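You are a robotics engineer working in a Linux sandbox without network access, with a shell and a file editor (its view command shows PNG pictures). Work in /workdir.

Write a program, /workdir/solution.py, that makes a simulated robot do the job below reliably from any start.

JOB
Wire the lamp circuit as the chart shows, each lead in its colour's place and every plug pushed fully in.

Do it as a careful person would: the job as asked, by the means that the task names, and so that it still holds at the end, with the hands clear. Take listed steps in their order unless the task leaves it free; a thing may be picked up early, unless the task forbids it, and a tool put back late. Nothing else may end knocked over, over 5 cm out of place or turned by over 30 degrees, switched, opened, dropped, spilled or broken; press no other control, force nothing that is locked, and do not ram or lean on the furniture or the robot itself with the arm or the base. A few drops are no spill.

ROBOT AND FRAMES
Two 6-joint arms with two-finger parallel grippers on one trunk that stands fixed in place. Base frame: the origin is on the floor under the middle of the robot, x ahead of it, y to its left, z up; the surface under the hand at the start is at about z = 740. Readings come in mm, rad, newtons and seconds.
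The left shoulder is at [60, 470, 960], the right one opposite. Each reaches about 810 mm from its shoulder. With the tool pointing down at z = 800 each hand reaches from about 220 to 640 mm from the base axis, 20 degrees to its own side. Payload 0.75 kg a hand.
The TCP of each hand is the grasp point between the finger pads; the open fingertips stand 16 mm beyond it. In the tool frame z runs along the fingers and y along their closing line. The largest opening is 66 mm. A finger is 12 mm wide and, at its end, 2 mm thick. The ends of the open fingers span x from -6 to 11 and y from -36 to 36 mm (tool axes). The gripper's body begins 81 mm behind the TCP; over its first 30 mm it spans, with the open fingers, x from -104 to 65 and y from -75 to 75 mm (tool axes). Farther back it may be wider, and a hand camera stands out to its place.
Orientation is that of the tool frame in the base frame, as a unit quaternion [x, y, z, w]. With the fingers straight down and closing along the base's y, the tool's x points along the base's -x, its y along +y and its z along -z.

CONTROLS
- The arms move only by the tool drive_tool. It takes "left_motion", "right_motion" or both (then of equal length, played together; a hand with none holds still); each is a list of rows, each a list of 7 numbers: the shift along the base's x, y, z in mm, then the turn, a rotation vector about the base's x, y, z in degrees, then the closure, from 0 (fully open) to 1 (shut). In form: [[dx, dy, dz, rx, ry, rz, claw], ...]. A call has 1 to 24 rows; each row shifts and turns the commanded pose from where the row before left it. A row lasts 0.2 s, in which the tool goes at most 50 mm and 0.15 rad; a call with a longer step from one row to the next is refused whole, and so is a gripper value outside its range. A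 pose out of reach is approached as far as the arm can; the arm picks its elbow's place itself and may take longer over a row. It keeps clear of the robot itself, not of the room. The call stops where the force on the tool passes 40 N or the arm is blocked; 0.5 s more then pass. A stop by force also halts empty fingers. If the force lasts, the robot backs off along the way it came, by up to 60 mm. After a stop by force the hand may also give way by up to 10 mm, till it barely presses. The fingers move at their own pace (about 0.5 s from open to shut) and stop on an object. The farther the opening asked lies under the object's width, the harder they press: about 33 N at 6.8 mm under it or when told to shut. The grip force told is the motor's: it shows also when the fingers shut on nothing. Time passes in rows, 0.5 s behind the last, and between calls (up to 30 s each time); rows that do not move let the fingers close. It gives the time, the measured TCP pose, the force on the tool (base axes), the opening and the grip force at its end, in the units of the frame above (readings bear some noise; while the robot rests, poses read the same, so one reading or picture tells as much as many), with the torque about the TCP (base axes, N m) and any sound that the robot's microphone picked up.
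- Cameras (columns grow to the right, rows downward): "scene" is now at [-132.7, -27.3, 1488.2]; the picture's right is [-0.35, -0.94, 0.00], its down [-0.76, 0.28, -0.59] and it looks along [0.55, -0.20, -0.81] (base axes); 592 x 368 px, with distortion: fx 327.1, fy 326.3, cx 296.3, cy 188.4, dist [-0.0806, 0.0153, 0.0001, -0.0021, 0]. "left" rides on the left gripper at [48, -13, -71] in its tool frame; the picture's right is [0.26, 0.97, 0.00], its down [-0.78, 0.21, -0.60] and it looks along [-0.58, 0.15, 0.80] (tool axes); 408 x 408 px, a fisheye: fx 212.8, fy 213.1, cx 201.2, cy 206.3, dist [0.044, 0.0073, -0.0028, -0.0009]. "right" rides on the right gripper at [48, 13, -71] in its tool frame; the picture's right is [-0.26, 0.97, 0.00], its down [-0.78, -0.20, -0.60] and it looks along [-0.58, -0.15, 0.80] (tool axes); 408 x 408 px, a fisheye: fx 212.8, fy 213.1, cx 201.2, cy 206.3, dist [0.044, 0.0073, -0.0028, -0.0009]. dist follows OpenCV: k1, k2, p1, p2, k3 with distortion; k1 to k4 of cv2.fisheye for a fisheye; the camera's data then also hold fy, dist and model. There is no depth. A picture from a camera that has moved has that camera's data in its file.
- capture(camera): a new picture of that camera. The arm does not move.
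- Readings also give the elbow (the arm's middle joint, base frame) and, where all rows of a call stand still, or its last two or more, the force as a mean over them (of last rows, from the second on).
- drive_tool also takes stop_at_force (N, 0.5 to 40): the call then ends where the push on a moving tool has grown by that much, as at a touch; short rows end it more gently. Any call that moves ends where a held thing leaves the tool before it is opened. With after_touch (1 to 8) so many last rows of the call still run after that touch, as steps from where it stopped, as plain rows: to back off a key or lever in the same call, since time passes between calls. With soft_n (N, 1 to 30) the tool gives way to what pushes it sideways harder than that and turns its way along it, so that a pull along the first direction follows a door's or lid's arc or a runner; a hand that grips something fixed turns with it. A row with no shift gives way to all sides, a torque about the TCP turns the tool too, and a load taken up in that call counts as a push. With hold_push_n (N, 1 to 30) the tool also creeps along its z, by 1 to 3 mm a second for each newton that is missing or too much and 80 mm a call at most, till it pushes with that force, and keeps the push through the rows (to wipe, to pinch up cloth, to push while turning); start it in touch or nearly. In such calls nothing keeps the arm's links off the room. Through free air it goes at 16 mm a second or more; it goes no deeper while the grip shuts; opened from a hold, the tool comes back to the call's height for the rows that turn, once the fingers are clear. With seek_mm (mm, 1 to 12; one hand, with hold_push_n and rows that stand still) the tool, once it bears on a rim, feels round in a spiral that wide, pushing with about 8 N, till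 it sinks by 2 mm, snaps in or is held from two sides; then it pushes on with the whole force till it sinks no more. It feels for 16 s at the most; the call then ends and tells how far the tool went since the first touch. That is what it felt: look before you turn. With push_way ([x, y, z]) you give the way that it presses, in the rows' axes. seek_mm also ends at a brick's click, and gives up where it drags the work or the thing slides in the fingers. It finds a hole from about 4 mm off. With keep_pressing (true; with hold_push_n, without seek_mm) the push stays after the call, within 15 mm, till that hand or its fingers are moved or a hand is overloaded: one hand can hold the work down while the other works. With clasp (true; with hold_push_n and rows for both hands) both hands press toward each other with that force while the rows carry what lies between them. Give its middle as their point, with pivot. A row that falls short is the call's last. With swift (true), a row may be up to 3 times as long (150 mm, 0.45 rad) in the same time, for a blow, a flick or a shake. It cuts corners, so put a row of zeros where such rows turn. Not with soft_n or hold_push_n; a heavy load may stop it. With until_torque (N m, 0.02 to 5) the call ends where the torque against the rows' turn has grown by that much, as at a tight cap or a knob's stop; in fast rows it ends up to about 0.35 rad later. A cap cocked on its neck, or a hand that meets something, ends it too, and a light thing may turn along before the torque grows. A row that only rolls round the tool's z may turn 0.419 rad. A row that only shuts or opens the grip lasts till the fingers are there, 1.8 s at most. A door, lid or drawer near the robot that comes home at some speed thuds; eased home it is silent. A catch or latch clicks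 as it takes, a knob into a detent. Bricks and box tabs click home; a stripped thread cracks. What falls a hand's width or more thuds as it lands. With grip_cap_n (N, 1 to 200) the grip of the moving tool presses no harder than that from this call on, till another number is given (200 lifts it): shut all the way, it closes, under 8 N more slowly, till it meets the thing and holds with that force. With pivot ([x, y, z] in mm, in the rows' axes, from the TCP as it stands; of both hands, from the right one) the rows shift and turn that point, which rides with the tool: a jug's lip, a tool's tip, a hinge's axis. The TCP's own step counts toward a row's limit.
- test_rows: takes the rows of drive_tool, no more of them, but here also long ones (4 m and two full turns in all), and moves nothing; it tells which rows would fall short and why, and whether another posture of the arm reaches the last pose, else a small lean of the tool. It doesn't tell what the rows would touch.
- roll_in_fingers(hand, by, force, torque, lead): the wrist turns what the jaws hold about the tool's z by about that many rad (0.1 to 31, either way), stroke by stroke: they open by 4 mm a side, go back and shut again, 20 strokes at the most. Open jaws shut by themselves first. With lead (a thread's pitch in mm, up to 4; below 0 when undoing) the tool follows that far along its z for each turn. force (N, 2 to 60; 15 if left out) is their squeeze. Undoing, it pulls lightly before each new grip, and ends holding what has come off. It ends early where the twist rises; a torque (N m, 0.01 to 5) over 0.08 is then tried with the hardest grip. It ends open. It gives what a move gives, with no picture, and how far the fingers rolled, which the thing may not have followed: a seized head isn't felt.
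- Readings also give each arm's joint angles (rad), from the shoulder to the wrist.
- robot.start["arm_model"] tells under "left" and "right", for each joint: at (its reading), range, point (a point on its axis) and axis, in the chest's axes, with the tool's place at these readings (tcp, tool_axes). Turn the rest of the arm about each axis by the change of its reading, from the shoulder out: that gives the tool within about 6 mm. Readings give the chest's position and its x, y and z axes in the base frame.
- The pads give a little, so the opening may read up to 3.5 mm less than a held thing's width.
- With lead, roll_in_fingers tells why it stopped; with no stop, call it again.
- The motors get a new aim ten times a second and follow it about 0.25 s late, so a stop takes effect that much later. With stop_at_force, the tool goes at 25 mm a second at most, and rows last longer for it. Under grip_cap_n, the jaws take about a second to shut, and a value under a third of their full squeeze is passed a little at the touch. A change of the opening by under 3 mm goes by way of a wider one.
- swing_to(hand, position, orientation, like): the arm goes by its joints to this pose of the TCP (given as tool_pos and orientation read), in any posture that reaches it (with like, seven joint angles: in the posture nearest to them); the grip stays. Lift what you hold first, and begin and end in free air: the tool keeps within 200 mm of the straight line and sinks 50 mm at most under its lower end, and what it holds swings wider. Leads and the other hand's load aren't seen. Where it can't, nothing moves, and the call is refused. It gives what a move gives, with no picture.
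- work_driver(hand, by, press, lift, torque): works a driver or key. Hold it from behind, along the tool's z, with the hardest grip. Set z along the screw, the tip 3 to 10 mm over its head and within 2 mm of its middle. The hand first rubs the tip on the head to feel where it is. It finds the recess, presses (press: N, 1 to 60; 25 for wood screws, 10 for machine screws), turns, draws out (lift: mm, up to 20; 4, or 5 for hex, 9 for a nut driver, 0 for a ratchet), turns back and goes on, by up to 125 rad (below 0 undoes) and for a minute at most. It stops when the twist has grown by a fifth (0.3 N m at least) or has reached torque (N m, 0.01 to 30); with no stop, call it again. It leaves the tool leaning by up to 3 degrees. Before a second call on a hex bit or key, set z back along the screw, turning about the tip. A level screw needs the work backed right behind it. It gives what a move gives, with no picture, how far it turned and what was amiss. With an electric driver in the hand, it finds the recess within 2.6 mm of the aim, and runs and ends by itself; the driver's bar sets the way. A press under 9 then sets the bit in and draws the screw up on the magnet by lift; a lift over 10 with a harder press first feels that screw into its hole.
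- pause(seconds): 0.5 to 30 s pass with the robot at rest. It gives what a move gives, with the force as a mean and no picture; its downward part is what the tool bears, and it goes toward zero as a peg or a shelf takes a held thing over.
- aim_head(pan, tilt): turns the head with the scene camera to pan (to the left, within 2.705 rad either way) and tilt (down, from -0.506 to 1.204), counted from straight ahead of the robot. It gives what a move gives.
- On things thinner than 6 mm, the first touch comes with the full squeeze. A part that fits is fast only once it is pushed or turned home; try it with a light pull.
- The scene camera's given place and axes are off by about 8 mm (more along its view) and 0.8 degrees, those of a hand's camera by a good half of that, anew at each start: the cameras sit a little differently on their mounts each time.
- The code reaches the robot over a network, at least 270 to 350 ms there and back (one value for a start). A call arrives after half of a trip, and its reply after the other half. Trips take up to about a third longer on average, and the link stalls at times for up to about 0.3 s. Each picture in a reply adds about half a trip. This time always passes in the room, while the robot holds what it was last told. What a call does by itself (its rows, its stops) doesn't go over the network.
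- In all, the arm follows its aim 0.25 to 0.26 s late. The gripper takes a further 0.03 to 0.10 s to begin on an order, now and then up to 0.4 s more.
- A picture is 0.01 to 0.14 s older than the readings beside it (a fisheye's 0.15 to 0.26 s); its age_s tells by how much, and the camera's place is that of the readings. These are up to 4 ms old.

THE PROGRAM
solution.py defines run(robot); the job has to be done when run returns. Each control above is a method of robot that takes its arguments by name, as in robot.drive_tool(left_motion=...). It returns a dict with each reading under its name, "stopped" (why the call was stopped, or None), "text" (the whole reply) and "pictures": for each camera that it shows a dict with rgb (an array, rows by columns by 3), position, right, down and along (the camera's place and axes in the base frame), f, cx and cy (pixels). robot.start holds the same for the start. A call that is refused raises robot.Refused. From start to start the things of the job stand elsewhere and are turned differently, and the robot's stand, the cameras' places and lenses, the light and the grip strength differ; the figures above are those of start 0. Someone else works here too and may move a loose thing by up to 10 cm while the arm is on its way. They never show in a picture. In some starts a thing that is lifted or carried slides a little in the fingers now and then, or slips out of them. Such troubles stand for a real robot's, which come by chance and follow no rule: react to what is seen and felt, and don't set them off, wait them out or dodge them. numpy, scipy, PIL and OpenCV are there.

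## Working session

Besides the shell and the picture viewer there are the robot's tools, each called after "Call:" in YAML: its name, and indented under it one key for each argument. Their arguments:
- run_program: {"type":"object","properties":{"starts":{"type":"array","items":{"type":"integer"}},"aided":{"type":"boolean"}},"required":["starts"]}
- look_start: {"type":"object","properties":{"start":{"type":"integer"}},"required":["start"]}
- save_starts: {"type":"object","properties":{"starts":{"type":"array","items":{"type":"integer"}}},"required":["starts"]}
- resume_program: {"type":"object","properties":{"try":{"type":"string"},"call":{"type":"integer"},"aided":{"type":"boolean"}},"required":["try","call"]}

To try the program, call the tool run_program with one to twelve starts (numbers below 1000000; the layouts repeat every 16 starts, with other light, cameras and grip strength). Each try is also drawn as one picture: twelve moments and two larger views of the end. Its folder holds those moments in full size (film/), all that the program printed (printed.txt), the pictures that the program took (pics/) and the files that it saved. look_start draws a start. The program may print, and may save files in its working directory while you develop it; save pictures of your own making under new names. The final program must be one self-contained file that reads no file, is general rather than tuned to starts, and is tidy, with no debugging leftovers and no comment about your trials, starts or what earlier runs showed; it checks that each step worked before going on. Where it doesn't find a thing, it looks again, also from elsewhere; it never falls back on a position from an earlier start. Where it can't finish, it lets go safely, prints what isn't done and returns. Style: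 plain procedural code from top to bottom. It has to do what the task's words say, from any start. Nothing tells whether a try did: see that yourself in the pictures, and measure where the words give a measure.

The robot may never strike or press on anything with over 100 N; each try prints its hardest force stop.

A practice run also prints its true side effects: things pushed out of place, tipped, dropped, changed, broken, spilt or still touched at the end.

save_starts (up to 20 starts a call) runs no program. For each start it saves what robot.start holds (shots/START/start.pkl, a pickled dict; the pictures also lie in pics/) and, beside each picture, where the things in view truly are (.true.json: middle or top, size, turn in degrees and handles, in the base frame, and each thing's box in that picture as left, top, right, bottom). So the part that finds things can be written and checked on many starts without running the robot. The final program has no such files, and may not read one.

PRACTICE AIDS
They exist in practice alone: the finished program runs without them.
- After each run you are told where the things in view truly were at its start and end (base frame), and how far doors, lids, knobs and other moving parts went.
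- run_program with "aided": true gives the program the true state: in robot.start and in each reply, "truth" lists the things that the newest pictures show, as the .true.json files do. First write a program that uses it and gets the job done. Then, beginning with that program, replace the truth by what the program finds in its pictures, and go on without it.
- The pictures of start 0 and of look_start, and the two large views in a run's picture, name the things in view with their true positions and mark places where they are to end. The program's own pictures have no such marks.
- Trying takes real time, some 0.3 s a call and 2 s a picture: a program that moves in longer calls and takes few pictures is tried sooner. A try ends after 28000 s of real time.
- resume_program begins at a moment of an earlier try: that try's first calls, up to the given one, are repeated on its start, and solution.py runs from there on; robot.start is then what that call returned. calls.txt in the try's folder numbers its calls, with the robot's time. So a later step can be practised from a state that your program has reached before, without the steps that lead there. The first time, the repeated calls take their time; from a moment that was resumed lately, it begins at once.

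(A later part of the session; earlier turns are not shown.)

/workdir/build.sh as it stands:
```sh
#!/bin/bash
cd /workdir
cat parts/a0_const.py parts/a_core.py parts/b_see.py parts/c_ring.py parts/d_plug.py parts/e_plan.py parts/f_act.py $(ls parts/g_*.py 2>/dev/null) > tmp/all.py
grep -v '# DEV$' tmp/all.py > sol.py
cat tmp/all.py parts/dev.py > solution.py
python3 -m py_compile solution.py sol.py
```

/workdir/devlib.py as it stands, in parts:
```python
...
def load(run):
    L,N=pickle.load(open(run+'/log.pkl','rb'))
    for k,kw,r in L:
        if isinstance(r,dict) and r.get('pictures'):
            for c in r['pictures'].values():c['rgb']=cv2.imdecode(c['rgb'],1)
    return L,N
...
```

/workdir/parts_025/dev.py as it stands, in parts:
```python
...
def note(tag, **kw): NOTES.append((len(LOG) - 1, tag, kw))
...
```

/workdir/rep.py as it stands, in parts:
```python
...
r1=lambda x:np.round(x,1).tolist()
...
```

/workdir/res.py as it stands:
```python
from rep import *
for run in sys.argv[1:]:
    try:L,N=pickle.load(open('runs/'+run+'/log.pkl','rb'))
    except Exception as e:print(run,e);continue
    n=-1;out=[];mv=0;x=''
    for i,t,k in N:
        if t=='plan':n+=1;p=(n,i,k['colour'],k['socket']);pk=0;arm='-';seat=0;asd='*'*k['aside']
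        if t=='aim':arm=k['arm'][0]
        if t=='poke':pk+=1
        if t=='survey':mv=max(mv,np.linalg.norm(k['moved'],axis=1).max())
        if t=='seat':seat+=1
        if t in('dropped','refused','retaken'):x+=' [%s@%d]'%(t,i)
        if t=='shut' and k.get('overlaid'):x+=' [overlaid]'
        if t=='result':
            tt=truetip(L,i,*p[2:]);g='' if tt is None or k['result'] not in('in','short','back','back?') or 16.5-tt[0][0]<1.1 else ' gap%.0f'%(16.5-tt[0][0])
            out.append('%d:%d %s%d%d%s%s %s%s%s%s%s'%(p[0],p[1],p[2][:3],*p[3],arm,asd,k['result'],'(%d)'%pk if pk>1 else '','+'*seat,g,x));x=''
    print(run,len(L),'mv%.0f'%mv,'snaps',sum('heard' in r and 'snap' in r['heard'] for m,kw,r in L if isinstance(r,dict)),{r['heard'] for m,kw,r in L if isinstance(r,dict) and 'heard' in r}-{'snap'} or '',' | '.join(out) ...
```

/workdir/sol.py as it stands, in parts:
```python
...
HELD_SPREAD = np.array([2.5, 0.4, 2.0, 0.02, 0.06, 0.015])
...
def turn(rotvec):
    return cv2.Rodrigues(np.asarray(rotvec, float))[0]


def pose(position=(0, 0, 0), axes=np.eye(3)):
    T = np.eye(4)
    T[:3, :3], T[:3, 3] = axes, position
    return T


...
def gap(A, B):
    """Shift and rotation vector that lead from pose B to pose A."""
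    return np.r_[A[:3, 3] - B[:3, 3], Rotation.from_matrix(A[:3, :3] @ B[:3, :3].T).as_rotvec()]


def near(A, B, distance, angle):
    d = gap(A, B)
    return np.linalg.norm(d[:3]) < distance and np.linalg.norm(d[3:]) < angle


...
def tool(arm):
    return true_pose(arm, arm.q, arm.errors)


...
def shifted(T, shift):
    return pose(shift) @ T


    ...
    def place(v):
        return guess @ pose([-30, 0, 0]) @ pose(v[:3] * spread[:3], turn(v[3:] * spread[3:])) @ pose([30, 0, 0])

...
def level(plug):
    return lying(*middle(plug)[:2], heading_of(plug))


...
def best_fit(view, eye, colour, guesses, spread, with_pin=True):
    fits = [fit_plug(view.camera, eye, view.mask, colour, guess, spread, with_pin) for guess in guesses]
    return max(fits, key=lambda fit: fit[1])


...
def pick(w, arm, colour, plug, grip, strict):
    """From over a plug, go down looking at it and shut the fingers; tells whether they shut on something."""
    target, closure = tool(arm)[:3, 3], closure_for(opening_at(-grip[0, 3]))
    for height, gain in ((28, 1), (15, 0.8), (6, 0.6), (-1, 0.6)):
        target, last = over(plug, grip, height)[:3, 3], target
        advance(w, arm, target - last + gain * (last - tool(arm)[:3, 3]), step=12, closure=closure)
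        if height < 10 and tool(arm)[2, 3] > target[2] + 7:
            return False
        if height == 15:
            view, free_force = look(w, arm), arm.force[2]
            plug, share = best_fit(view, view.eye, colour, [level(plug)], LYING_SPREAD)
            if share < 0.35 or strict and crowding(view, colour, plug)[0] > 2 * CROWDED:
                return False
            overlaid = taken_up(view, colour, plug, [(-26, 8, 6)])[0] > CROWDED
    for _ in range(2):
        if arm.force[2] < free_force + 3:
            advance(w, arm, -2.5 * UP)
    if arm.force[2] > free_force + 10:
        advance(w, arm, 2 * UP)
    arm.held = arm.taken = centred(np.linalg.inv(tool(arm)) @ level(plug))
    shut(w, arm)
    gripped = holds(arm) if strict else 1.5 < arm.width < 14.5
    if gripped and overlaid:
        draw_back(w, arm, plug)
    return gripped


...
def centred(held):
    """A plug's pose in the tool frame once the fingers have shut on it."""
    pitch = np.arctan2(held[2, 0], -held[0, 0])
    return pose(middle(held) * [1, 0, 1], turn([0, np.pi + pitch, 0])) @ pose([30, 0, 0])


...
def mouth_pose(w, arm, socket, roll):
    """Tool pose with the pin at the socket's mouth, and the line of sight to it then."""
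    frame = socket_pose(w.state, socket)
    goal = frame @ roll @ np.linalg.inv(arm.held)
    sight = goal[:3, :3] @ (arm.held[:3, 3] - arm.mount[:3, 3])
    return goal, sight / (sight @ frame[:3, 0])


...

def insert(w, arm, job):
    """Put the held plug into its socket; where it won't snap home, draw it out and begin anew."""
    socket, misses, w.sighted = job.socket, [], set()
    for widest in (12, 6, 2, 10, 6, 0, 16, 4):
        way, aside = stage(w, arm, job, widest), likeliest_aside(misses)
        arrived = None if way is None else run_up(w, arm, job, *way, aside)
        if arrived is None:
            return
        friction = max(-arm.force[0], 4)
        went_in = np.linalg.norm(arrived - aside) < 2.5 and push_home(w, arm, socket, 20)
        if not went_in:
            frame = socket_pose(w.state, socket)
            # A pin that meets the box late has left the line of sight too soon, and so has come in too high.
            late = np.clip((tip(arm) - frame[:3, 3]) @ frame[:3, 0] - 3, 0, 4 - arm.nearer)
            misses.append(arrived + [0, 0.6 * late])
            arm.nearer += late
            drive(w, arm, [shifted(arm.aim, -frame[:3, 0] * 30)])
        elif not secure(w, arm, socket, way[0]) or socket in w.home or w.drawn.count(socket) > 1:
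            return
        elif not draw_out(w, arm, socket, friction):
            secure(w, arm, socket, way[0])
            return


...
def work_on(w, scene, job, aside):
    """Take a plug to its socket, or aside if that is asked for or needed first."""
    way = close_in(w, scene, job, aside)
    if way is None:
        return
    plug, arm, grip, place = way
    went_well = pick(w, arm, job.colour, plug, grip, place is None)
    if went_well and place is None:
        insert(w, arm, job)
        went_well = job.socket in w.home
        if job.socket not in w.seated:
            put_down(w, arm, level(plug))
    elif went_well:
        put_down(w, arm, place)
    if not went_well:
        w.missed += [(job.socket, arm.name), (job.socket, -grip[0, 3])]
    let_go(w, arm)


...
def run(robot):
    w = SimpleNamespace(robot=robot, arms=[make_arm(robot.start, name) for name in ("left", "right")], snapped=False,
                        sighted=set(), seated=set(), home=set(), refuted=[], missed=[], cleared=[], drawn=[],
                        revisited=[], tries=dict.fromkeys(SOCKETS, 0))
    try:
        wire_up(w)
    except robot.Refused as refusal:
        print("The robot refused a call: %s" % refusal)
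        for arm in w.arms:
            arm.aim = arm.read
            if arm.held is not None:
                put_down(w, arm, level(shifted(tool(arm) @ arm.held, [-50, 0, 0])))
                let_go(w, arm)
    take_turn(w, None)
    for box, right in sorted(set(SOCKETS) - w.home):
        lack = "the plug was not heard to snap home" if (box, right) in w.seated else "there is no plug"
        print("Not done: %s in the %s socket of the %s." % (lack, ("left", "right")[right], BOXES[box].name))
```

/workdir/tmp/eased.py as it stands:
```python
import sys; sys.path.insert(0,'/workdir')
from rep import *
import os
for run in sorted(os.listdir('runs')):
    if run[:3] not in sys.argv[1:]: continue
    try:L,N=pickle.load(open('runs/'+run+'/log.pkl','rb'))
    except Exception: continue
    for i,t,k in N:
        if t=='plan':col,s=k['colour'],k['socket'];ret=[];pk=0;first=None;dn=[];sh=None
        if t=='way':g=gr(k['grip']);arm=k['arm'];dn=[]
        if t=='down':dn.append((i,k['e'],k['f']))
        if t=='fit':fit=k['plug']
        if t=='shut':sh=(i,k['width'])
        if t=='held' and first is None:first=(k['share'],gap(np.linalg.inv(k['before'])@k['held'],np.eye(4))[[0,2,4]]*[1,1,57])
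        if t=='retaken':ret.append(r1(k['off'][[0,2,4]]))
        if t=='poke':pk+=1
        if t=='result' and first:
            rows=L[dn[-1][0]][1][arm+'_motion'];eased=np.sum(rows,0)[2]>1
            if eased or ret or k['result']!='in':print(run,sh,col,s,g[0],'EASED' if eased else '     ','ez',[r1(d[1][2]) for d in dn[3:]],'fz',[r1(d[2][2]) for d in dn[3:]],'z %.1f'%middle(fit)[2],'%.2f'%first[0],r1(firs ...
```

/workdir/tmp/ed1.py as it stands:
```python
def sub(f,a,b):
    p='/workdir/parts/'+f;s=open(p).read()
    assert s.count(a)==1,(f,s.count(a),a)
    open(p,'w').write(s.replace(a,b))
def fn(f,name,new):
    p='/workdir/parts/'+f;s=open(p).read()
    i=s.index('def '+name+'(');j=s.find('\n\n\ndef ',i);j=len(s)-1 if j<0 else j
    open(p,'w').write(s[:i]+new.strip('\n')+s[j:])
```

```bash
cd /workdir; python3 rep.py 026_start149 2 | grep -v "^  look\|^ down" | tail -14;  python3 rep.py 026_start163 4 | grep -v "^  look\|^ down" | tail -14; grep -n "def see_held" -A16 parts/f_act.py; grep -n "def put_down" -A12 parts/f_act.py; grep -n "def run_up" -A22 parts/f_act.py
```

```text
 held 0.68 [0.2, -0.3, -2.6] [0.5, 1.4, -0.1]
 run 3 [-0.5, 0.3, 1.0] [-7.8, -6.2, 2.1] 
 run -2 [-0.3, 0.1, 1.1] [-7.5, -7.3, 1.6] [-0.3, -22.1, -1.0]
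 push d2.0 f1.6 [0.3, 1.6, -1.1] [-1.6, -1.7, 0.4] 
 push d2.3 f3.4 [0.7, 2.3, -1.5] [-3.4, -0.6, 1.8] 
 push d2.4 f6.3 [0.8, 2.4, -1.6] [-6.3, -2.5, 2.7] 
 push d2.5 f8.9 [0.9, 2.4, -1.6] [-8.9, -0.9, 1.0] 
  poke 128 {'at': [0.14, 1.35], 'went_in': False}
  late 128 {'late': 0.0}
  lay 131 {'e': [3.21, 2.22, 16.41], 'f': [-11.2, -11.6, 10.9], 'width': 11.0}
  lay 132 {'e': [6.42, 6.56, 12.9], 'f': [2.6, 3.1, 15.1], 'width': 11.0}
  lay 133 {'e': [8.43, 6.04, 9.67], 'f': [13.1, 12.7, 16.8], 'width': 11.0}
  result 135 {'result': 'missed'}
 survey 138 [-0.5, 0.6, -4.8, -1.2, 0.5, -0.6, 2.6, 2.6]
 push d5.2 f5.2 [3.8, -1.1, -1.8] [-5.2, 0.9, 1.8] 
 push d5.4 f9.2 [4.0, -1.3, -2.0] [-9.2, 1.8, 2.2] 
  poke 226 {'at': [0.28, 0.0], 'went_in': False}
  late 226 {'late': 2.03}
 held 0.65 [0.1, -0.2, 2.2] [-0.2, -6.1, -0.7]
  stage 229 {'askew': 5.94, 'step': -2.0, 'seen': True}
 held 0.71 [-0.6, -0.1, 0.5] [0.2, -0.4, -0.1]
  retaken 231 {'off': [-1.71, -0.11, 8.33, -0.01, -21.24, -1.74], 'share': 0.87}
  stage 231 {'askew': 14.65, 'step': -6.0, 'seen': False}
  lay 233 {'e': [3.78, -0.91, 10.8], 'f': [0.1, 0.8, 1.8], 'width': 10.7}
  lay 234 {'e': [-1.05, -0.59, -0.44], 'f': [1.5, 0.5, 2.9], 'width': 10.7}
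  lay 234 {'e': [-1.05, -0.59, -0.44], 'f': [1.5, 0.5, 2.9], 'width': 10.7}
  result 236 {'result': 'missed'}
 survey 239 [3.7, 2.2, -1.7, 0.2, 1.4, -1.5, -1.4, -0.2]
252:def see_held(arm, view, colour):
253-    """How the plug sits in the fingers, even if it has slid or tipped since it was taken; None if it isn't made out."""
254-    held, share = best_fit(view, arm.mount, colour, [arm.taken], HELD_SPREAD)
255-    note('held', held=held, before=arm.held, share=share, colour=colour)  # DEV
256-    if share > 0.35 and near(held, arm.taken, 10, 0.11):
257-        return held
258-    guesses = [arm.taken @ pose([slide - 34, 0, 0], turn([0, tipped, 0])) @ pose([34, 0, 0])
259-               for slide in (-6, 0, 6) for tipped in (-0.5, -0.25, 0)]
260-    held, share = best_fit(view, arm.mount, colour, guesses + [centred(held)], HELD_SPREAD)
261-    note('retaken', off=gap(np.linalg.inv(arm.taken) @ held, np.eye(4)) * [1, 1, 1, 57, 57, 57], share=share)  # DEV
262-    arm.taken = centred(held)
263-    return held if share > 0.5 else None
264-
265-
266-def mouth_pose(w, arm, socket, roll):
267-    """Tool pose with the pin at the socket's mouth, and the line of sight to it then."""
268-    frame = socket_pose(w.state, socket)
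233:def put_down(w, arm, place):
234-    """Carry what the hand holds low over the table and lay it down."""
235-    goal = place @ np.linalg.inv(arm.held)
236-    z = max(tool(arm)[2, 3], goal[2, 3] + 14)
237-    if arm.width > 1.5 and travel(w, arm, [raised(tool(arm), z), raised(goal, z)], step=15):
238-        for height in (7, 0, 0):
239-            if tool(arm)[2, 3] > goal[2, 3] + height + 2:
240-                advance(w, arm, goal[:3, 3] + UP * height - tool(arm)[:3, 3], step=10)
241-            note('lay', e=tool(arm)[:3, 3] - goal[:3, 3], f=arm.force, width=arm.width)  # DEV
242-
243-
244-# Plugging in
245-
319:def run_up(w, arm, job, roll, step, aside):
320-    """Lead the pin to the mouth in ever shorter steps; gives how far left and up of the estimate it arrived."""
321-    target = tip(arm)
322-    for before, gain, across in RUN_UP:
323-        frame, sight = socket_pose(w.state, job.socket), mouth_pose(w, arm, job.socket, roll)[1]
324-        target, last = carry(frame, np.r_[0, aside + PIN_DROOP]) + on_approach(sight, before) + step * across, target
325-        advance(w, arm, target - last + gain * (last - tip(arm)), step=10)
326-        note('run', before=before, e=tip(arm) - target, f=arm.force, rot=gap(tool(arm), mouth_pose(w, arm, job.socket, roll)[0])[3:])  # DEV
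327-        if not holds(arm):
328-            return None
329-        if 5 < before < 40:
330-            view = look(w, arm)
331-            held = see_held(arm, view, job.colour)
332-            if held is None or before < 30 and job.socket not in w.sighted:
333-                return None
334-            now, earlier = pixels(view.camera, arm.mount, np.array([held[:3, 3], arm.held[:3, 3]]))
335-            if np.linalg.norm(now - earlier) > 3:
336-                arm.held = held
337-    off = tip(arm) - frame[:3, 3]
338-    return ((off - sight * (off @ frame[:3, 0])) @ frame[:3, :3])[1:]
339-
340-
341-def lead_to(arm, goal, force):
```

```bash
cd /workdir; cp -r parts parts_026; cp sol.py sol_026.py; cd tmp; cat > e93.py <<'E'
from ed1 import *
fn('f_act.py','see_held','''
def slipped(held, angles):
    """Poses that a plug may have slid to in the fingers, tipped by one of these angles."""
    return [held @ pose([slide - 34, 0, 0], turn([0, angle, 0])) @ pose([34, 0, 0])
            for slide in (-6, 0, 6) for angle in angles]


def see_held(arm, view, colour):
    """How the plug sits in the fingers, even if it has slid or tipped since it was taken; None if it isn't made out."""
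    held, share = best_fit(view, arm.mount, colour, [arm.taken], HELD_SPREAD)
    note('held', held=held, before=arm.held, share=share, colour=colour)  # DEV
    tipped = slipped(arm.taken, (-0.75, -0.5))
    rival = best_fit(view, arm.mount, colour, tipped, HELD_SPREAD)[1] if share < 0.6 else 0
    if share > max(0.35, rival - 0.1) and near(held, arm.taken, 10, 0.11):
        return held
    guesses = tipped + slipped(arm.taken, (-0.25, 0)) + [centred(held)]
    held, share = best_fit(view, arm.mount, colour, guesses, HELD_SPREAD)
    note('retaken', off=gap(np.linalg.inv(arm.taken) @ held, np.eye(4)) * [1, 1, 1, 57, 57, 57], share=share)  # DEV
    arm.taken = centred(held)
    return held if share > 0.5 else None
''')
sub('f_act.py','''def put_down(w, arm, place):
    """Carry what the hand holds low over the table and lay it down."""
    goal = place @ np.linalg.inv(arm.held)
''','''def holding_at(arm, place):
    """Tool pose that puts the held plug at this place."""
    return place @ np.linalg.inv(arm.held)


def put_down(w, arm, goal):
    """Carry what the hand holds low over the table, and lower it till the tool is at the goal."""
''')
sub('f_act.py','goal = frame @ roll @ np.linalg.inv(arm.held)','goal = holding_at(arm, frame @ roll)')
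sub('f_act.py','''        insert(w, arm, job)
        went_well''','''        back = holding_at(arm, level(plug))
        insert(w, arm, job)
        went_well''')
sub('f_act.py','put_down(w, arm, level(plug))','put_down(w, arm, back)')
sub('f_act.py','        put_down(w, arm, place)','        put_down(w, arm, holding_at(arm, place))')
sub('f_act.py','put_down(w, arm, level(shifted(tool(arm) @ arm.held, [-50, 0, 0])))','put_down(w, arm, holding_at(arm, level(shifted(tool(arm) @ arm.held, [-50, 0, 0]))))')
sub('f_act.py','if held is None or before < 30 and job.socket not in w.sighted:','if held is None or not near(held, arm.held, 15, 0.25) or before < 30 and job.socket not in w.sighted:')
sub('f_act.py','if arm.force[2] < free_force + 3:','if arm.force[2] < free_force + 4:')
E
python3 e93.py; cd ..; ./build.sh; python3 tmp/unused.py; awk 'length>120 {print FNR": "$0}' sol.py; grep -n "put_down" sol.py
cat > tmp/runupjump.py <<'E'
import sys; sys.path.insert(0,'/workdir')
from rep import *
import os
n=0
for run in sorted(os.listdir('runs')):
    if run[:3] not in sys.argv[1:]: continue
    try:L,N=pickle.load(open('runs/'+run+'/log.pkl','rb'))
    except Exception: continue
    prev=None
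    for i,t,k in N:
        if t=='held' and prev=='run':
            n+=1;d=gap(k['held'],k['before'])
            if np.linalg.norm(d[3:])>0.15 or np.linalg.norm(d[:3])>9:print(run,i,r1(d*[1,1,1,57,57,57]))
        if t not in('look',):prev=t
print(n)
E
python3 tmp/runupjump.py 017 019 020 025 026
```

```text
unused top ['run']
attrs unread set()
1111:def put_down(w, arm, goal):
1419:            put_down(w, arm, back)
1421:        put_down(w, arm, holding_at(arm, place))
1486:                put_down(w, arm, holding_at(arm, level(shifted(tool(arm) @ arm.held, [-50, 0, 0]))))
017_start104 280 [4.8, 0.8, 5.5, -0.5, 11.3, -1.6]
017_start110 301 [4.7, -0.0, 6.4, 0.3, 10.4, 0.5]
017_start111 351 [4.6, -0.7, 4.8, 0.7, 9.7, 1.1]
017_start97 166 [-5.4, -0.8, -1.0, 0.3, -12.9, 1.0]
2228
```

Call:
run_program:
  starts: [165,167,168,170,172,173,175,176,177,180,182,185]

```text
start 165: the program ran to its end; ended at 524 s after 330 calls; force stops 0; side effects: none; picture: runs/027_start165/film.png
truly, at the start (base frame, mm): red test lead middle [318.0, 212.0, 743.0]; red banana plug middle [396.0, 291.0, 746.0], turned -90.0 degrees; red banana plug middle [395.0, 131.0, 746.0], turned -90.0 degrees; yellow test lead middle [314.0, 215.0, 742.0]; yellow banana plug middle [417.0, 349.0, 746.0], turned -86.0 degrees; yellow banana plug middle [433.0, 95.0, 746.0], turned -86.0 degrees; blue test lead middle [333.0, -104.0, 743.0]; blue banana plug middle [393.0, -11.0, 746.0], turned -79.0 degrees; blue banana plug middle [424.0, -168.0, 746.0], turned -79.0 degrees; black test lead middle [274.0, -81.0, 742.0]; black banana plug middle [402.0, 28.0, 746.0], turned -98.0 degrees; black banana plug middle [365.0, -223.0, 746.0], turned -98.0 degrees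; battery supply middle [550.0, 155.0, 795.0], turned -90.0 degrees; switch box middle [539.0, 297.0, 780.0], turned -89.0 degrees; ammeter middle [550.0, 0.0, 802.0], turned -90.0 degrees; lamp box middle [537.0, -135.0, 800.0], turned -89.0 degrees
truly, at the end (base frame, mm): red test lead middle [394.0, 229.0, 770.0]; red banana plug middle [478.0, 279.0, 782.0], turned -90.0 degrees; red banana plug middle [478.0, 179.0, 782.0], turned -90.0 degrees; yellow test lead middle [379.0, 175.0, 755.0]; yellow banana plug middle [478.0, 323.0, 782.0], turned -90.0 degrees; yellow banana plug middle [478.0, 23.0, 782.0], turned -90.0 degrees; blue test lead middle [392.0, -74.0, 771.0]; blue banana plug middle [478.0, -24.0, 782.0], turned -90.0 degrees; blue banana plug middle [473.0, -122.0, 782.0], turned -85.0 degrees; black test lead middle [379.0, -20.0, 756.0]; black banana plug middle [477.0, 131.0, 782.0], turned -90.0 degrees; black banana plug middle [476.0, -166.0, 782.0], turned -86.0 degrees; red t-shirt middle [556.0, -469.0, 774.0]; switch box middle [551.0, 301.0, 780.0], turned -90.0 degrees; battery supply middle [550.0, 155.0, 795.0], turned -90.0 degrees
cpu 61

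start 167: the program ran to its end; ended at 605 s after 377 calls; force stops 0; side effects: none; picture: runs/027_start167/film.png
truly, at the start (base frame, mm): red test lead middle [303.0, 96.0, 743.0]; red banana plug middle [382.0, 173.0, 746.0], turned -92.0 degrees; red banana plug middle [378.0, 13.0, 746.0], turned -92.0 degrees; yellow test lead middle [270.0, 102.0, 742.0]; yellow banana plug middle [386.0, 225.0, 746.0], turned -92.0 degrees; yellow banana plug middle [377.0, -29.0, 746.0], turned -92.0 degrees; blue test lead middle [207.0, -214.0, 745.0]; blue banana plug middle [283.0, -132.0, 746.0], turned -88.0 degrees; blue banana plug middle [285.0, -292.0, 746.0], turned -88.0 degrees; black test lead middle [252.0, -201.0, 742.0]; black banana plug middle [365.0, -76.0, 746.0], turned -91.0 degrees; black banana plug middle [360.0, -330.0, 746.0], turned -91.0 degrees; battery supply middle [500.0, 5.0, 795.0], turned -90.0 degrees; switch box middle [487.0, 150.0, 780.0], turned -90.0 degrees; ammeter middle [500.0, -150.0, 802.0], turned -90.0 degrees; lamp box middle [500.0, -292.0, 800.0], turned -90.0 degrees
truly, at the end (base frame, mm): red test lead middle [345.0, 80.0, 771.0]; red banana plug middle [428.0, 132.0, 782.0], turned -90.0 degrees; red banana plug middle [428.0, 29.0, 782.0], turned -90.0 degrees; yellow test lead middle [330.0, 26.0, 756.0]; yellow banana plug middle [428.0, 176.0, 782.0], turned -90.0 degrees; yellow banana plug middle [428.0, -126.0, 782.0], turned -90.0 degrees; blue test lead middle [345.0, -221.0, 770.0]; blue banana plug middle [428.0, -174.0, 782.0], turned -90.0 degrees; blue banana plug middle [428.0, -270.0, 782.0], turned -90.0 degrees; black test lead middle [329.0, -170.0, 755.0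]; black banana plug middle [428.0, -19.0, 782.0], turned -90.0 degrees; black banana plug middle [428.0, -314.0, 782.0], turned -90.0 degrees; lamp box middle [501.0, -292.0, 800.0], turned -90.0 degrees; red t-shirt middle [506.0, -619.0, 774.0]; switch box middle [501.0, 154.0, 780.0], turned -90.0 degrees; ammeter middle [501.0, -150.0, 802.0], turned -90.0 degrees
cpu 76

start 168: the program ran to its end; ended at 496 s after 320 calls; force stops 0; side effects: none; picture: runs/027_start168/film.png
truly, at the start (base frame, mm): red test lead middle [351.0, 202.0, 743.0]; red banana plug middle [412.0, 295.0, 746.0], turned -79.0 degrees; red banana plug middle [442.0, 138.0, 746.0], turned -79.0 degrees; yellow test lead middle [327.0, 188.0, 742.0]; yellow banana plug middle [410.0, 335.0, 746.0], turned -78.0 degrees; yellow banana plug middle [462.0, 86.0, 746.0], turned -78.0 degrees; blue test lead middle [368.0, -74.0, 743.0]; blue banana plug middle [455.0, -5.0, 746.0], turned -97.0 degrees; blue banana plug middle [434.0, -163.0, 746.0], turned -97.0 degrees; black test lead middle [314.0, -99.0, 742.0]; black banana plug middle [413.0, 37.0, 746.0], turned -85.0 degrees; black banana plug middle [436.0, -216.0, 746.0], turned -85.0 degrees; ammeter middle [588.0, 0.0, 802.0], turned -91.0 degrees; lamp box middle [600.0, -142.0, 800.0], turned -90.0 degrees; battery supply middle [600.0, 155.0, 795.0], turned -90.0 degrees
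truly, at the end (base frame, mm): red test lead middle [445.0, 230.0, 771.0]; red banana plug middle [528.0, 280.0, 782.0], turned -90.0 degrees; red banana plug middle [528.0, 179.0, 782.0], turned -90.0 degrees; yellow test lead middle [427.0, 176.0, 756.0]; yellow banana plug middle [528.0, 324.0, 782.0], turned -90.0 degrees; yellow banana plug middle [526.0, 29.0, 782.0], turned -92.0 degrees; blue test lead middle [443.0, -67.0, 771.0]; blue banana plug middle [524.0, -19.0, 782.0], turned -93.0 degrees; blue banana plug middle [528.0, -120.0, 782.0], turned -90.0 degrees; black test lead middle [431.0, -20.0, 782.0]; black banana plug middle [527.0, 131.0, 782.0], turned -90.0 degrees; black banana plug middle [528.0, -164.0, 782.0], turned -90.0 degrees; red t-shirt middle [606.0, -469.0, 774.0]; switch box middle [601.0, 302.0, 780.0], turned -90.0 degrees
cpu 58

start 170: the program ran to its end; ended at 694 s after 477 calls; force stops 0; side effects: none; picture: runs/027_start170/film.png
truly, at the start (base frame, mm): red test lead middle [381.0, 106.0, 743.0]; red banana plug middle [445.0, 196.0, 746.0], turned -81.0 degrees; red banana plug middle [469.0, 38.0, 746.0], turned -81.0 degrees; yellow test lead middle [348.0, 106.0, 742.0]; yellow banana plug middle [456.0, 235.0, 746.0], turned -89.0 degrees; yellow banana plug middle [463.0, -19.0, 746.0], turned -89.0 degrees; blue test lead middle [355.0, -171.0, 743.0]; blue banana plug middle [447.0, -110.0, 746.0], turned -103.0 degrees; blue banana plug middle [412.0, -266.0, 746.0], turned -103.0 degrees; black test lead middle [348.0, -189.0, 742.0]; black banana plug middle [467.0, -69.0, 746.0], turned -94.0 degrees; black banana plug middle [450.0, -322.0, 746.0], turned -94.0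 degrees; ammeter middle [585.0, -93.0, 802.0], turned -90.0 degrees; lamp box middle [600.0, -242.0, 800.0], turned -90.0 degrees; battery supply middle [600.0, 55.0, 795.0], turned -90.0 degrees; switch box middle [597.0, 201.0, 780.0], turned -92.0 degrees
truly, at the end (base frame, mm): red test lead middle [445.0, 128.0, 770.0]; red banana plug middle [528.0, 177.0, 782.0], turned -90.0 degrees; red banana plug middle [528.0, 79.0, 782.0], turned -90.0 degrees; yellow test lead middle [420.0, 77.0, 755.0]; yellow banana plug middle [527.0, 221.0, 782.0], turned -90.0 degrees; yellow banana plug middle [513.0, -71.0, 782.0], turned -90.0 degrees; blue test lead middle [437.0, -172.0, 771.0]; blue banana plug middle [514.0, -119.0, 782.0], turned -89.0 degrees; blue banana plug middle [527.0, -220.0, 782.0], turned -90.0 degrees; black test lead middle [421.0, -117.0, 790.0]; black banana plug middle [527.0, 31.0, 782.0], turned -90.0 degrees; black banana plug middle [527.0, -264.0, 782.0], turned -90.0 degrees; red t-shirt middle [606.0, -569.0, 774.0]; lamp box middle [601.0, -242.0, 800.0], turned -90.0 degrees
cpu 78

start 172: the program ran to its end; ended at 810 s after 585 calls; force stops 0; side effects: none; picture: runs/027_start172/film.png
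truly, at the start (base frame, mm): red test lead middle [301.0, 259.0, 743.0]; red banana plug middle [374.0, 343.0, 746.0], turned -87.0 degrees; red banana plug middle [382.0, 183.0, 746.0], turned -87.0 degrees; yellow test lead middle [283.0, 249.0, 742.0]; yellow banana plug middle [391.0, 379.0, 746.0], turned -88.0 degrees; yellow banana plug middle [398.0, 125.0, 746.0], turned -88.0 degrees; blue test lead middle [327.0, -14.0, 743.0]; blue banana plug middle [392.0, 57.0, 746.0], turned -99.0 degrees; blue banana plug middle [417.0, -85.0, 746.0], turned -86.0 degrees; black test lead middle [305.0, -41.0, 742.0]; black banana plug middle [412.0, 92.0, 746.0], turned -82.0 degrees; black banana plug middle [425.0, -161.0, 746.0], turned -90.0 degrees; switch box middle [543.0, 345.0, 780.0], turned -86.0 degrees; battery supply middle [550.0, 205.0, 795.0], turned -90.0 degrees; ammeter middle [549.0, 45.0, 802.0], turned -91.0 degrees; lamp box middle [536.0, -93.0, 800.0], turned -88.0 degrees
truly, at the end (base frame, mm): red test lead middle [395.0, 278.0, 771.0]; red banana plug middle [478.0, 327.0, 782.0], turned -90.0 degrees; red banana plug middle [478.0, 229.0, 782.0], turned -90.0 degrees; yellow test lead middle [378.0, 223.0, 756.0]; yellow banana plug middle [477.0, 371.0, 782.0], turned -90.0 degrees; yellow banana plug middle [477.0, 71.0, 782.0], turned -91.0 degrees; blue test lead middle [392.0, -28.0, 772.0]; blue banana plug middle [476.0, 23.0, 782.0], turned -92.0 degrees; blue banana plug middle [473.0, -79.0, 782.0], turned -85.0 degrees; black test lead middle [382.0, 26.0, 755.0]; black banana plug middle [478.0, 180.0, 782.0], turned -90.0 degrees; black banana plug middle [476.0, -123.0, 782.0], turned -86.0 degrees; red t-shirt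 middle [556.0, -419.0, 774.0]; switch box middle [551.0, 349.0, 780.0], turned -90.0 degrees; battery supply middle [550.0, 205.0, 795.0], turned -90.0 degrees
cpu 92

start 173: the program ran to its end; ended at 582 s after 358 calls; force stops 0; side effects: none; picture: runs/027_start173/film.png
truly, at the start (base frame, mm): red test lead middle [266.0, 144.0, 743.0]; red banana plug middle [371.0, 181.0, 746.0], turned -117.0 degrees; red banana plug middle [298.0, 38.0, 746.0], turned -117.0 degrees; yellow test lead middle [228.0, 120.0, 742.0]; yellow banana plug middle [337.0, 249.0, 746.0], turned -89.0 degrees; yellow banana plug middle [342.0, -5.0, 746.0], turned -89.0 degrees; blue test lead middle [294.0, -186.0, 743.0]; blue banana plug middle [353.0, -92.0, 746.0], turned -79.0 degrees; blue banana plug middle [385.0, -249.0, 746.0], turned -78.0 degrees; black test lead middle [263.0, -147.0, 742.0]; black banana plug middle [394.0, -41.0, 746.0], turned -100.0 degrees; black banana plug middle [350.0, -291.0, 746.0], turned -100.0 degrees; ammeter middle [500.0, -100.0, 802.0], turned -90.0 degrees; lamp box middle [500.0, -242.0, 800.0], turned -90.0 degrees; battery supply middle [500.0, 55.0, 795.0], turned -90.0 degrees; switch box middle [486.0, 192.0, 780.0], turned -92.0 degrees
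truly, at the end (base frame, mm): red test lead middle [344.0, 125.0, 770.0]; red banana plug middle [427.0, 173.0, 782.0], turned -90.0 degrees; red banana plug middle [428.0, 79.0, 782.0], turned -90.0 degrees; yellow test lead middle [327.0, 71.0, 758.0]; yellow banana plug middle [428.0, 217.0, 782.0], turned -90.0 degrees; yellow banana plug middle [428.0, -76.0, 782.0], turned -90.0 degrees; blue test lead middle [344.0, -171.0, 772.0]; blue banana plug middle [428.0, -124.0, 782.0], turned -90.0 degrees; blue banana plug middle [428.0, -220.0, 782.0], turned -89.0 degrees; black test lead middle [329.0, -116.0, 756.0]; black banana plug middle [427.0, 31.0, 782.0], turned -90.0 degrees; black banana plug middle [428.0, -264.0, 782.0], turned -90.0 degrees; red t-shirt middle [506.0, -569.0, 774.0]; lamp box middle [501.0, -242.0, 800.0], turned -90.0 degrees; switch box middle [501.0, 195.0, 780.0], turned -90.0 degrees
cpu 65

start 175: the program ran to its end; ended at 527 s after 351 calls; force stops 0; side effects: none; picture: runs/027_start175/film.png
truly, at the start (base frame, mm): red test lead middle [257.0, 80.0, 743.0]; red banana plug middle [356.0, 129.0, 746.0], turned -110.0 degrees; red banana plug middle [302.0, -22.0, 746.0], turned -110.0 degrees; yellow test lead middle [222.0, 82.0, 742.0]; yellow banana plug middle [357.0, 184.0, 746.0], turned -101.0 degrees; yellow banana plug middle [306.0, -65.0, 746.0], turned -101.0 degrees; blue test lead middle [280.0, -242.0, 743.0]; blue banana plug middle [361.0, -167.0, 746.0], turned -94.0 degrees; blue banana plug middle [351.0, -327.0, 746.0], turned -94.0 degrees; black test lead middle [210.0, -236.0, 742.0]; black banana plug middle [334.0, -121.0, 746.0], turned -96.0 degrees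; black banana plug middle [307.0, -374.0, 746.0], turned -96.0 degrees; lamp box middle [494.0, -299.0, 800.0], turned -96.0 degrees; ammeter middle [493.0, -148.0, 802.0], turned -96.0 degrees; battery supply middle [500.0, 5.0, 795.0], turned -90.0 degrees; switch box middle [500.0, 147.0, 780.0], turned -90.0 degrees
truly, at the end (base frame, mm): red test lead middle [344.0, 76.0, 770.0]; red banana plug middle [428.0, 125.0, 782.0], turned -90.0 degrees; red banana plug middle [427.0, 29.0, 782.0], turned -90.0 degrees; yellow test lead middle [323.0, 30.0, 756.0]; yellow banana plug middle [428.0, 169.0, 782.0], turned -90.0 degrees; yellow banana plug middle [424.0, -117.0, 782.0], turned -96.0 degrees; blue test lead middle [340.0, -213.0, 771.0]; blue banana plug middle [419.0, -165.0, 782.0], turned -96.0 degrees; blue banana plug middle [425.0, -272.0, 782.0], turned -94.0 degrees; black test lead middle [317.0, -163.0, 785.0]; black banana plug middle [428.0, -19.0, 782.0], turned -90.0 degrees; black banana plug middle [422.0, -316.0, 782.0], turned -95.0 degrees; lamp box middle [496.0, -300.0, 800.0], turned -94.0 degrees; red t-shirt middle [506.0, -619.0, 774.0]; ammeter middle [494.0, -148.0, 802.0], turned -96.0 degrees; switch box middle [501.0, 147.0, 780.0], turned -90.0 degrees
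cpu 62

start 176: the program ran to its end; ended at 520 s after 340 calls; force stops 0; side effects: none; picture: runs/027_start176/film.png
truly, at the start (base frame, mm): red test lead middle [275.0, 137.0, 743.0]; red banana plug middle [364.0, 204.0, 746.0], turned -99.0 degrees; red banana plug middle [338.0, 46.0, 746.0], turned -99.0 degrees; yellow test lead middle [247.0, 108.0, 742.0]; yellow banana plug middle [356.0, 237.0, 746.0], turned -89.0 degrees; yellow banana plug middle [360.0, -17.0, 746.0], turned -89.0 degrees; blue test lead middle [277.0, -165.0, 743.0]; blue banana plug middle [374.0, -111.0, 746.0], turned -107.0 degrees; blue banana plug middle [326.0, -264.0, 746.0], turned -107.0 degrees; black test lead middle [266.0, -192.0, 742.0]; black banana plug middle [381.0, -68.0, 746.0], turned -92.0 degrees; black banana plug middle [373.0, -322.0, 746.0], turned -92.0 degrees; switch box middle [500.0, 197.0, 780.0], turned -90.0 degrees; battery supply middle [493.0, 55.0, 795.0], turned -92.0 degrees; ammeter middle [500.0, -100.0, 802.0], turned -90.0 degrees; lamp box middle [500.0, -242.0, 800.0], turned -90.0 degrees
truly, at the end (base frame, mm): red test lead middle [341.0, 131.0, 770.0]; red banana plug middle [428.0, 175.0, 782.0], turned -90.0 degrees; red banana plug middle [421.0, 82.0, 782.0], turned -92.0 degrees; yellow test lead middle [328.0, 73.0, 755.0]; yellow banana plug middle [428.0, 219.0, 782.0], turned -90.0 degrees; yellow banana plug middle [428.0, -76.0, 782.0], turned -90.0 degrees; blue test lead middle [344.0, -171.0, 771.0]; blue banana plug middle [428.0, -124.0, 782.0], turned -90.0 degrees; blue banana plug middle [428.0, -220.0, 782.0], turned -89.0 degrees; black test lead middle [326.0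, -114.0, 756.0]; black banana plug middle [419.0, 34.0, 782.0], turned -92.0 degrees; black banana plug middle [428.0, -264.0, 782.0], turned -90.0 degrees; red t-shirt middle [506.0, -569.0, 774.0]; lamp box middle [501.0, -242.0, 800.0], turned -90.0 degrees; switch box middle [501.0, 197.0, 780.0], turned -90.0 degrees; ammeter middle [500.0, -100.0, 802.0], turned -90.0 degrees
cpu 65

start 177: the program ran to its end; ended at 544 s after 350 calls; force stops 0; side effects: none; picture: runs/027_start177/film.png
truly, at the start (base frame, mm): red test lead middle [305.0, 253.0, 743.0]; red banana plug middle [402.0, 307.0, 746.0], turned -107.0 degrees; red banana plug middle [355.0, 154.0, 746.0], turned -107.0 degrees; yellow test lead middle [270.0, 241.0, 742.0]; yellow banana plug middle [392.0, 357.0, 746.0], turned -95.0 degrees; yellow banana plug middle [368.0, 104.0, 746.0], turned -95.0 degrees; blue test lead middle [305.0, -104.0, 743.0]; blue banana plug middle [368.0, -12.0, 746.0], turned -80.0 degrees; blue banana plug middle [394.0, -170.0, 746.0], turned -80.0 degrees; black test lead middle [277.0, -22.0, 742.0]; black banana plug middle [435.0, 36.0, 746.0], turned -119.0 degrees; black banana plug middle [313.0, -187.0, 746.0], turned -119.0 degrees; switch box middle [544.0, 303.0, 780.0], turned -85.0 degrees; battery supply middle [550.0, 155.0, 795.0], turned -90.0 degrees; ammeter middle [545.0, 4.0, 802.0], turned -91.0 degrees; lamp box middle [548.0, -141.0, 800.0], turned -93.0 degrees
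truly, at the end (base frame, mm): red test lead middle [396.0, 232.0, 770.0]; red banana plug middle [478.0, 286.0, 782.0], turned -90.0 degrees; red banana plug middle [477.0, 179.0, 782.0], turned -90.0 degrees; yellow test lead middle [379.0, 179.0, 757.0]; yellow banana plug middle [478.0, 330.0, 782.0], turned -90.0 degrees; yellow banana plug middle [478.0, 28.0, 782.0], turned -90.0 degrees; blue test lead middle [395.0, -68.0, 769.0]; blue banana plug middle [477.0, -20.0, 782.0], turned -90.0 degrees; blue banana plug middle [478.0, -121.0, 782.0], turned -90.0 degrees; black test lead middle [379.0, -17.0, 755.0]; black banana plug middle [477.0, 131.0, 782.0], turned -90.0 degrees; black banana plug middle [478.0, -165.0, 782.0], turned -90.0 degrees; red t-shirt middle [556.0, -469.0, 774.0]; switch box middle [551.0, 308.0, 780.0], turned -90.0 degrees; battery supply middle [550.0, 155.0, 795.0], turned -90.0 degrees
cpu 63

start 180: the program ran to its end; ended at 464 s after 301 calls; force stops 0; side effects: none; picture: runs/027_start180/film.png
truly, at the start (base frame, mm): red test lead middle [311.0, 145.0, 743.0]; red banana plug middle [396.0, 217.0, 746.0], turned -96.0 degrees; red banana plug middle [378.0, 57.0, 746.0], turned -96.0 degrees; yellow test lead middle [278.0, 135.0, 742.0]; yellow banana plug middle [380.0, 270.0, 746.0], turned -86.0 degrees; yellow banana plug middle [398.0, 16.0, 746.0], turned -86.0 degrees; blue test lead middle [301.0, -168.0, 743.0]; blue banana plug middle [354.0, -71.0, 746.0], turned -75.0 degrees; blue banana plug middle [396.0, -226.0, 746.0], turned -75.0 degrees; black test lead middle [234.0, -164.0, 742.0]; black banana plug middle [336.0, -29.0, 746.0], turned -86.0 degrees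; black banana plug middle [353.0, -283.0, 746.0], turned -86.0 degrees; switch box middle [543.0, 197.0, 780.0], turned -92.0 degrees; battery supply middle [548.0, 53.0, 795.0], turned -92.0 degrees; ammeter middle [548.0, -103.0, 802.0], turned -89.0 degrees; lamp box middle [550.0, -242.0, 800.0], turned -90.0 degrees
truly, at the end (base frame, mm): red test lead middle [391.0, 131.0, 771.0]; red banana plug middle [472.0, 180.0, 782.0], turned -93.0 degrees; red banana plug middle [476.0, 79.0, 782.0], turned -91.0 degrees; yellow test lead middle [379.0, 72.0, 756.0]; yellow banana plug middle [475.0, 224.0, 782.0], turned -93.0 degrees; yellow banana plug middle [476.0, -81.0, 782.0], turned -89.0 degrees; blue test lead middle [393.0, -174.0, 772.0]; blue banana plug middle [477.0, -129.0, 782.0], turned -89.0 degrees; blue banana plug middle [478.0, -220.0, 782.0], turned -90.0 degrees; black test lead middle [377.0, -116.0, 756.0]; black banana plug middle [474.0, 31.0, 782.0], turned -92.0 degrees; black banana plug middle [478.0, -264.0, 782.0], turned -90.0 degrees; red t-shirt middle [556.0, -569.0, 774.0]; lamp box middle [551.0, -242.0, 800.0], turned -90.0 degrees; switch box middle [546.0, 198.0, 780.0], turned -93.0 degrees
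cpu 54

start 182: the program ran to its end; ended at 514 s after 325 calls; force stops 0; side effects: none; picture: runs/027_start182/film.png
truly, at the start (base frame, mm): red test lead middle [381.0, 89.0, 743.0]; red banana plug middle [410.0, 196.0, 746.0], turned -61.0 degrees; red banana plug middle [487.0, 56.0, 746.0], turned -61.0 degrees; yellow test lead middle [338.0, 141.0, 742.0]; yellow banana plug middle [472.0, 243.0, 746.0], turned -101.0 degrees; yellow banana plug middle [422.0, -6.0, 746.0], turned -101.0 degrees; blue test lead middle [360.0, -170.0, 743.0]; blue banana plug middle [465.0, -133.0, 746.0], turned -117.0 degrees; blue banana plug middle [392.0, -276.0, 746.0], turned -117.0 degrees; black test lead middle [337.0, -220.0, 742.0]; black banana plug middle [422.0, -74.0, 746.0], turned -79.0 degrees; black banana plug middle [470.0, -324.0, 746.0], turned -79.0 degrees; ammeter middle [591.0, -94.0, 802.0], turned -90.0 degrees; lamp box middle [596.0, -241.0, 800.0], turned -89.0 degrees; battery supply middle [600.0, 55.0, 795.0], turned -90.0 degrees
truly, at the end (base frame, mm): red test lead middle [442.0, 120.0, 770.0]; red banana plug middle [525.0, 167.0, 782.0], turned -85.0 degrees; red banana plug middle [526.0, 79.0, 782.0], turned -90.0 degrees; yellow test lead middle [418.0, 63.0, 756.0]; yellow banana plug middle [521.0, 210.0, 782.0], turned -84.0 degrees; yellow banana plug middle [521.0, -75.0, 782.0], turned -88.0 degrees; blue test lead middle [441.0, -172.0, 770.0]; blue banana plug middle [523.0, -123.0, 782.0], turned -88.0 degrees; blue banana plug middle [527.0, -219.0, 782.0], turned -89.0 degrees; black test lead middle [429.0, -115.0, 757.0]; black banana plug middle [527.0, 31.0, 782.0],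 turned -90.0 degrees; black banana plug middle [528.0, -263.0, 782.0], turned -90.0 degrees; red t-shirt middle [606.0, -569.0, 774.0]; lamp box middle [601.0, -241.0, 800.0], turned -90.0 degrees
cpu 62

start 185: the program ran to its end; ended at 565 s after 372 calls; force stops 0; side effects: none; picture: runs/027_start185/film.png
truly, at the start (base frame, mm): red test lead middle [289.0, 265.0, 743.0]; red banana plug middle [339.0, 364.0, 746.0], turned -73.0 degrees; red banana plug middle [386.0, 211.0, 746.0], turned -73.0 degrees; yellow test lead middle [215.0, 277.0, 742.0]; yellow banana plug middle [321.0, 409.0, 746.0], turned -87.0 degrees; yellow banana plug middle [332.0, 155.0, 746.0], turned -87.0 degrees; blue test lead middle [212.0, -14.0, 743.0]; blue banana plug middle [283.0, 71.0, 746.0], turned -86.0 degrees; blue banana plug middle [294.0, -88.0, 746.0], turned -86.0 degrees; black test lead middle [215.0, -1.0, 742.0]; black banana plug middle [334.0, 118.0, 746.0], turned -94.0 degrees; black banana plug middle [317.0, -135.0, 746.0], turned -94.0 degrees; ammeter middle [493.0, 51.0, 802.0], turned -92.0 degrees; lamp box middle [495.0, -89.0, 800.0], turned -95.0 degrees; switch box middle [500.0, 347.0, 780.0], turned -90.0 degrees; battery supply middle [500.0, 205.0, 795.0], turned -90.0 degrees
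truly, at the end (base frame, mm): red test lead middle [344.0, 277.0, 771.0]; red banana plug middle [428.0, 325.0, 782.0], turned -90.0 degrees; red banana plug middle [427.0, 229.0, 782.0], turned -90.0 degrees; yellow test lead middle [326.0, 225.0, 756.0]; yellow banana plug middle [428.0, 369.0, 782.0], turned -90.0 degrees; yellow banana plug middle [427.0, 79.0, 782.0], turned -92.0 degrees; blue test lead middle [343.0, -18.0, 773.0]; blue banana plug middle [426.0, 31.0, 782.0], turned -92.0 degrees; blue banana plug middle [428.0, -71.0, 782.0], turned -90.0 degrees; black test lead middle [329.0, 33.0, 756.0]; black banana plug middle [427.0, 181.0, 782.0], turned -90.0 degrees; black banana plug middle [428.0, -114.0, 782.0], turned -90.0 degrees; switch box middle [500.0, 347.0, 780.0], turned -90.0 degrees; red t-shirt middle [506.0, -419.0, 774.0]; battery supply middle [500.0, 205.0, 795.0], turned -90.0 degrees
cpu 67
```

```bash
cd /workdir; python3 res.py $(ls runs | grep 027_); python3 tmp/pokestat.py 027 | grep "^027"; python3 tmp/eased.py 027 | grep -v "\[\] . in$"; cat runs/027_*/printed.txt | grep -v cpu
```

```text
027_start165 331 mv13 snaps 8  0:36 red01l in | 1:72 red10l in | 2:107 blu21r in | 3:143 blu30r in | 4:175 yel00l in | 5:210 bla31r in | 6:243 bla11l in(2) | 7:296 yel20l in 
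027_start167 378 mv24 snaps 8  0:34 red01l in | 1:70 red10l in | 2:103 blu21r moved | 3:126 blu30r in | 4:162 yel00l in | 5:198 bla31r in | 6:232 blu21r no grip | 7:242 blu21r* moved [overlaid] | 8:260 yel20r in | 9:293 bla11r in(2) | 10:343 blu21r in 
027_start168 321 mv10 snaps 8  0:32 red01l in | 1:64 red10l in | 2:96 blu21r in | 3:133 blu30r in | 4:166 yel00l in | 5:202 bla31r in | 6:236 bla11l in(2) | 7:286 yel20l in 
027_start170 478 mv5 snaps 8  0:36 red01l in+ | 1:80 red10l missed(8) [retaken@222] | 2:241 blu21r in | 3:276 blu30r in | 4:309 yel00l in | 5:343 bla31r in | 6:376 red10l in | 7:410 bla11r in | 8:444 yel20r in 
027_start172 586 mv10 snaps 8  0:32 red01l in | 1:64 red10l in | 2:98 blu21l in | 3:131 blu30r missed(8) [retaken@144] | 4:305 yel00l in(2) | 5:362 blu30r in | 6:396 bla31r in | 7:433 yel20l* moved | 8:450 bla11l in | 9:483 yel20l in(5) 
027_start173 359 mv15 snaps 8  0:34 red01l in+ | 1:82 red10l in | 2:114 blu21r in | 3:146 blu30r in | 4:179 yel00l in | 5:215 bla31r in | 6:247 yel20r* moved | 7:269 bla11l in | 8:301 yel20r missed [retaken@312] | 9:321 yel20l in 
027_start175 352 mv6 snaps 8  0:34 red01l in | 1:67 red10l in | 2:100 blu21r in | 3:133 blu30r in | 4:165 yel00l in | 5:199 bla31r in | 6:232 yel20r* moved | 7:250 bla11r in(3) | 8:318 yel20r in 
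027_start176 341 mv6 snaps 8  0:36 red01l in | 1:69 red10l in | 2:102 blu21r in | 3:135 blu30r in(2) | 4:184 yel00l in | 5:219 bla11r in(2) [retaken@247] | 6:272 yel20r in | 7:306 bla31r in 
027_start177 351 mv7 snaps 8  0:34 red01l in | 1:69 red10l in | 2:103 blu21r in | 3:138 blu30r in | 4:171 yel00l in+ | 5:216 bla31r in | 6:250 yel20l* moved | 7:266 bla11l in(2) | 8:316 yel20l in 
027_start180 302 mv6 snaps 8  0:34 red01l in | 1:69 red10l in | 2:102 blu21r in | 3:136 blu30r in | 4:168 yel00l in | 5:202 bla31r in | 6:235 yel20r in | 7:268 bla11l in [overlaid] 
027_start182 326 mv6 snaps 8  0:36 red01l in | 1:70 red10l in | 2:103 blu21r in | 3:136 blu30r in | 4:170 yel00l in | 5:204 bla31r in | 6:238 yel20r* moved | 7:257 bla11r in | 8:290 yel20r in 
027_start185 373 mv6 snaps 8  0:30 red01l in | 1:63 red10l in | 2:95 blu21l moved | 3:113 blu30r in+ | 4:161 yel00l in [dropped@173] | 5:198 bla31r in | 6:234 blu21l in | 7:268 yel20l* moved | 8:285 bla11l in(2) | 9:337 yel20l in 
027_start165 243 black (1, 1) left (20, np.float64(36.0)) in [0.8, 0.4]- d3.4 [0.2, 0.0]+ d7.6
027_start167 293 black (1, 1) right (20, np.float64(36.0)) in [-2.4, -2.3]- d [-1.3, -0.5]+ d7.5
027_start168 236 black (1, 1) left (20, np.float64(36.0)) in [0.5, -1.5]- d3.4 [0.8, 0.2]+ d6.6
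027_start170 80 red (1, 0) left (20, np.float64(36.0)) missed [-0.8, 0.4]- d4.7 [-1.1, -1.1]- d0.5 [-1.2, -0.7]- d-0.0 [-1.6, 0.3]- d0.2 [-1.2, -0.3]- d0.7 [-1.3, 0.2]- d0.1 [-1.9, -0.2]- d-0.6 [-0.7, -0.6]- d-0.3
027_start172 131 blue (3, 0) right (20, np.float64(36.0)) missed [-3.0, -3.1]- d [-0.4, -0.4]- d6.0 [-1.0, -0.4]- d3.2 [-0.9, -0.5]- d3.1 [0.3, -1.6]- d3.1 [-0.5, -0.5]- d3.6 [-1.7, -3.5]- d [0.7, 0.4]- d2.9
027_start172 305 yellow (0, 0) left (10, np.float64(42.0)) in [-1.6, 0.1]- d5.0 [-0.9, 0.4]+ d6.9
027_start172 483 yellow (2, 0) left (20, np.float64(36.0)) in [-0.7, 0.2]- d4.2 [-1.0, -0.9]- d2.8 [-0.9, 0.5]- d3.6 [1.0, -1.0]- d3.3 [0.1, -0.4]+ d10.3
027_start175 250 black (1, 1) right (20, np.float64(36.0)) in [0.1, 1.2]- d4.2 [0.2, -0.7]- d2.5 [-0.7, 0.3]+ d8.8
027_start176 135 blue (3, 0) right (20, np.float64(36.0)) in [0.6, -0.9]- d5.2 [-1.0, -0.6]+ d9.5
027_start176 219 black (1, 1) right (25, np.float64(35.0)) in [0.7, -0.2]- d3.0 [-0.3, 0.2]+ d7.3
027_start177 266 black (1, 1) left (25, np.float64(35.0)) in [0.2, -1.7]- d2.2 [-0.7, 0.5]+ d9.5
027_start185 285 black (1, 1) left (20, np.float64(36.0)) in [0.1, -0.6]- d1.6 [1.8, -0.3]+ d6.2
027_start170 (90, 11.0) red (1, 0) 20       ez [0.5, 0.5, 0.5] fz [4.1, 6.1, 8.8] z 743.4 0.61 [-0.2, 1.2, -2.5] [[-0.6, 4.1, -9.4]] 8 missed
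027_start172 (139, 10.9) blue (3, 0) 20       ez [1.3] fz [10.7] z 743.9 0.53 [1.4, 0.7, -0.2] [[2.5, 9.4, -11.6]] 8 missed
027_start173 (310, 11.0) yellow (2, 0) 25       ez [1.1, 1.0] fz [3.1, 7.2] z 743.0 0.33 [1.1, -0.7, -3.3] [[-3.3, 9.4, -29.1]] 0 missed
027_start176 (228, 11.0) black (1, 1) 25       ez [1.8, 1.7] fz [5.9, 10.7] z 744.3 0.64 [-1.0, 1.4, -1.4] [[-0.2, 4.6, -9.2]] 2 in
```

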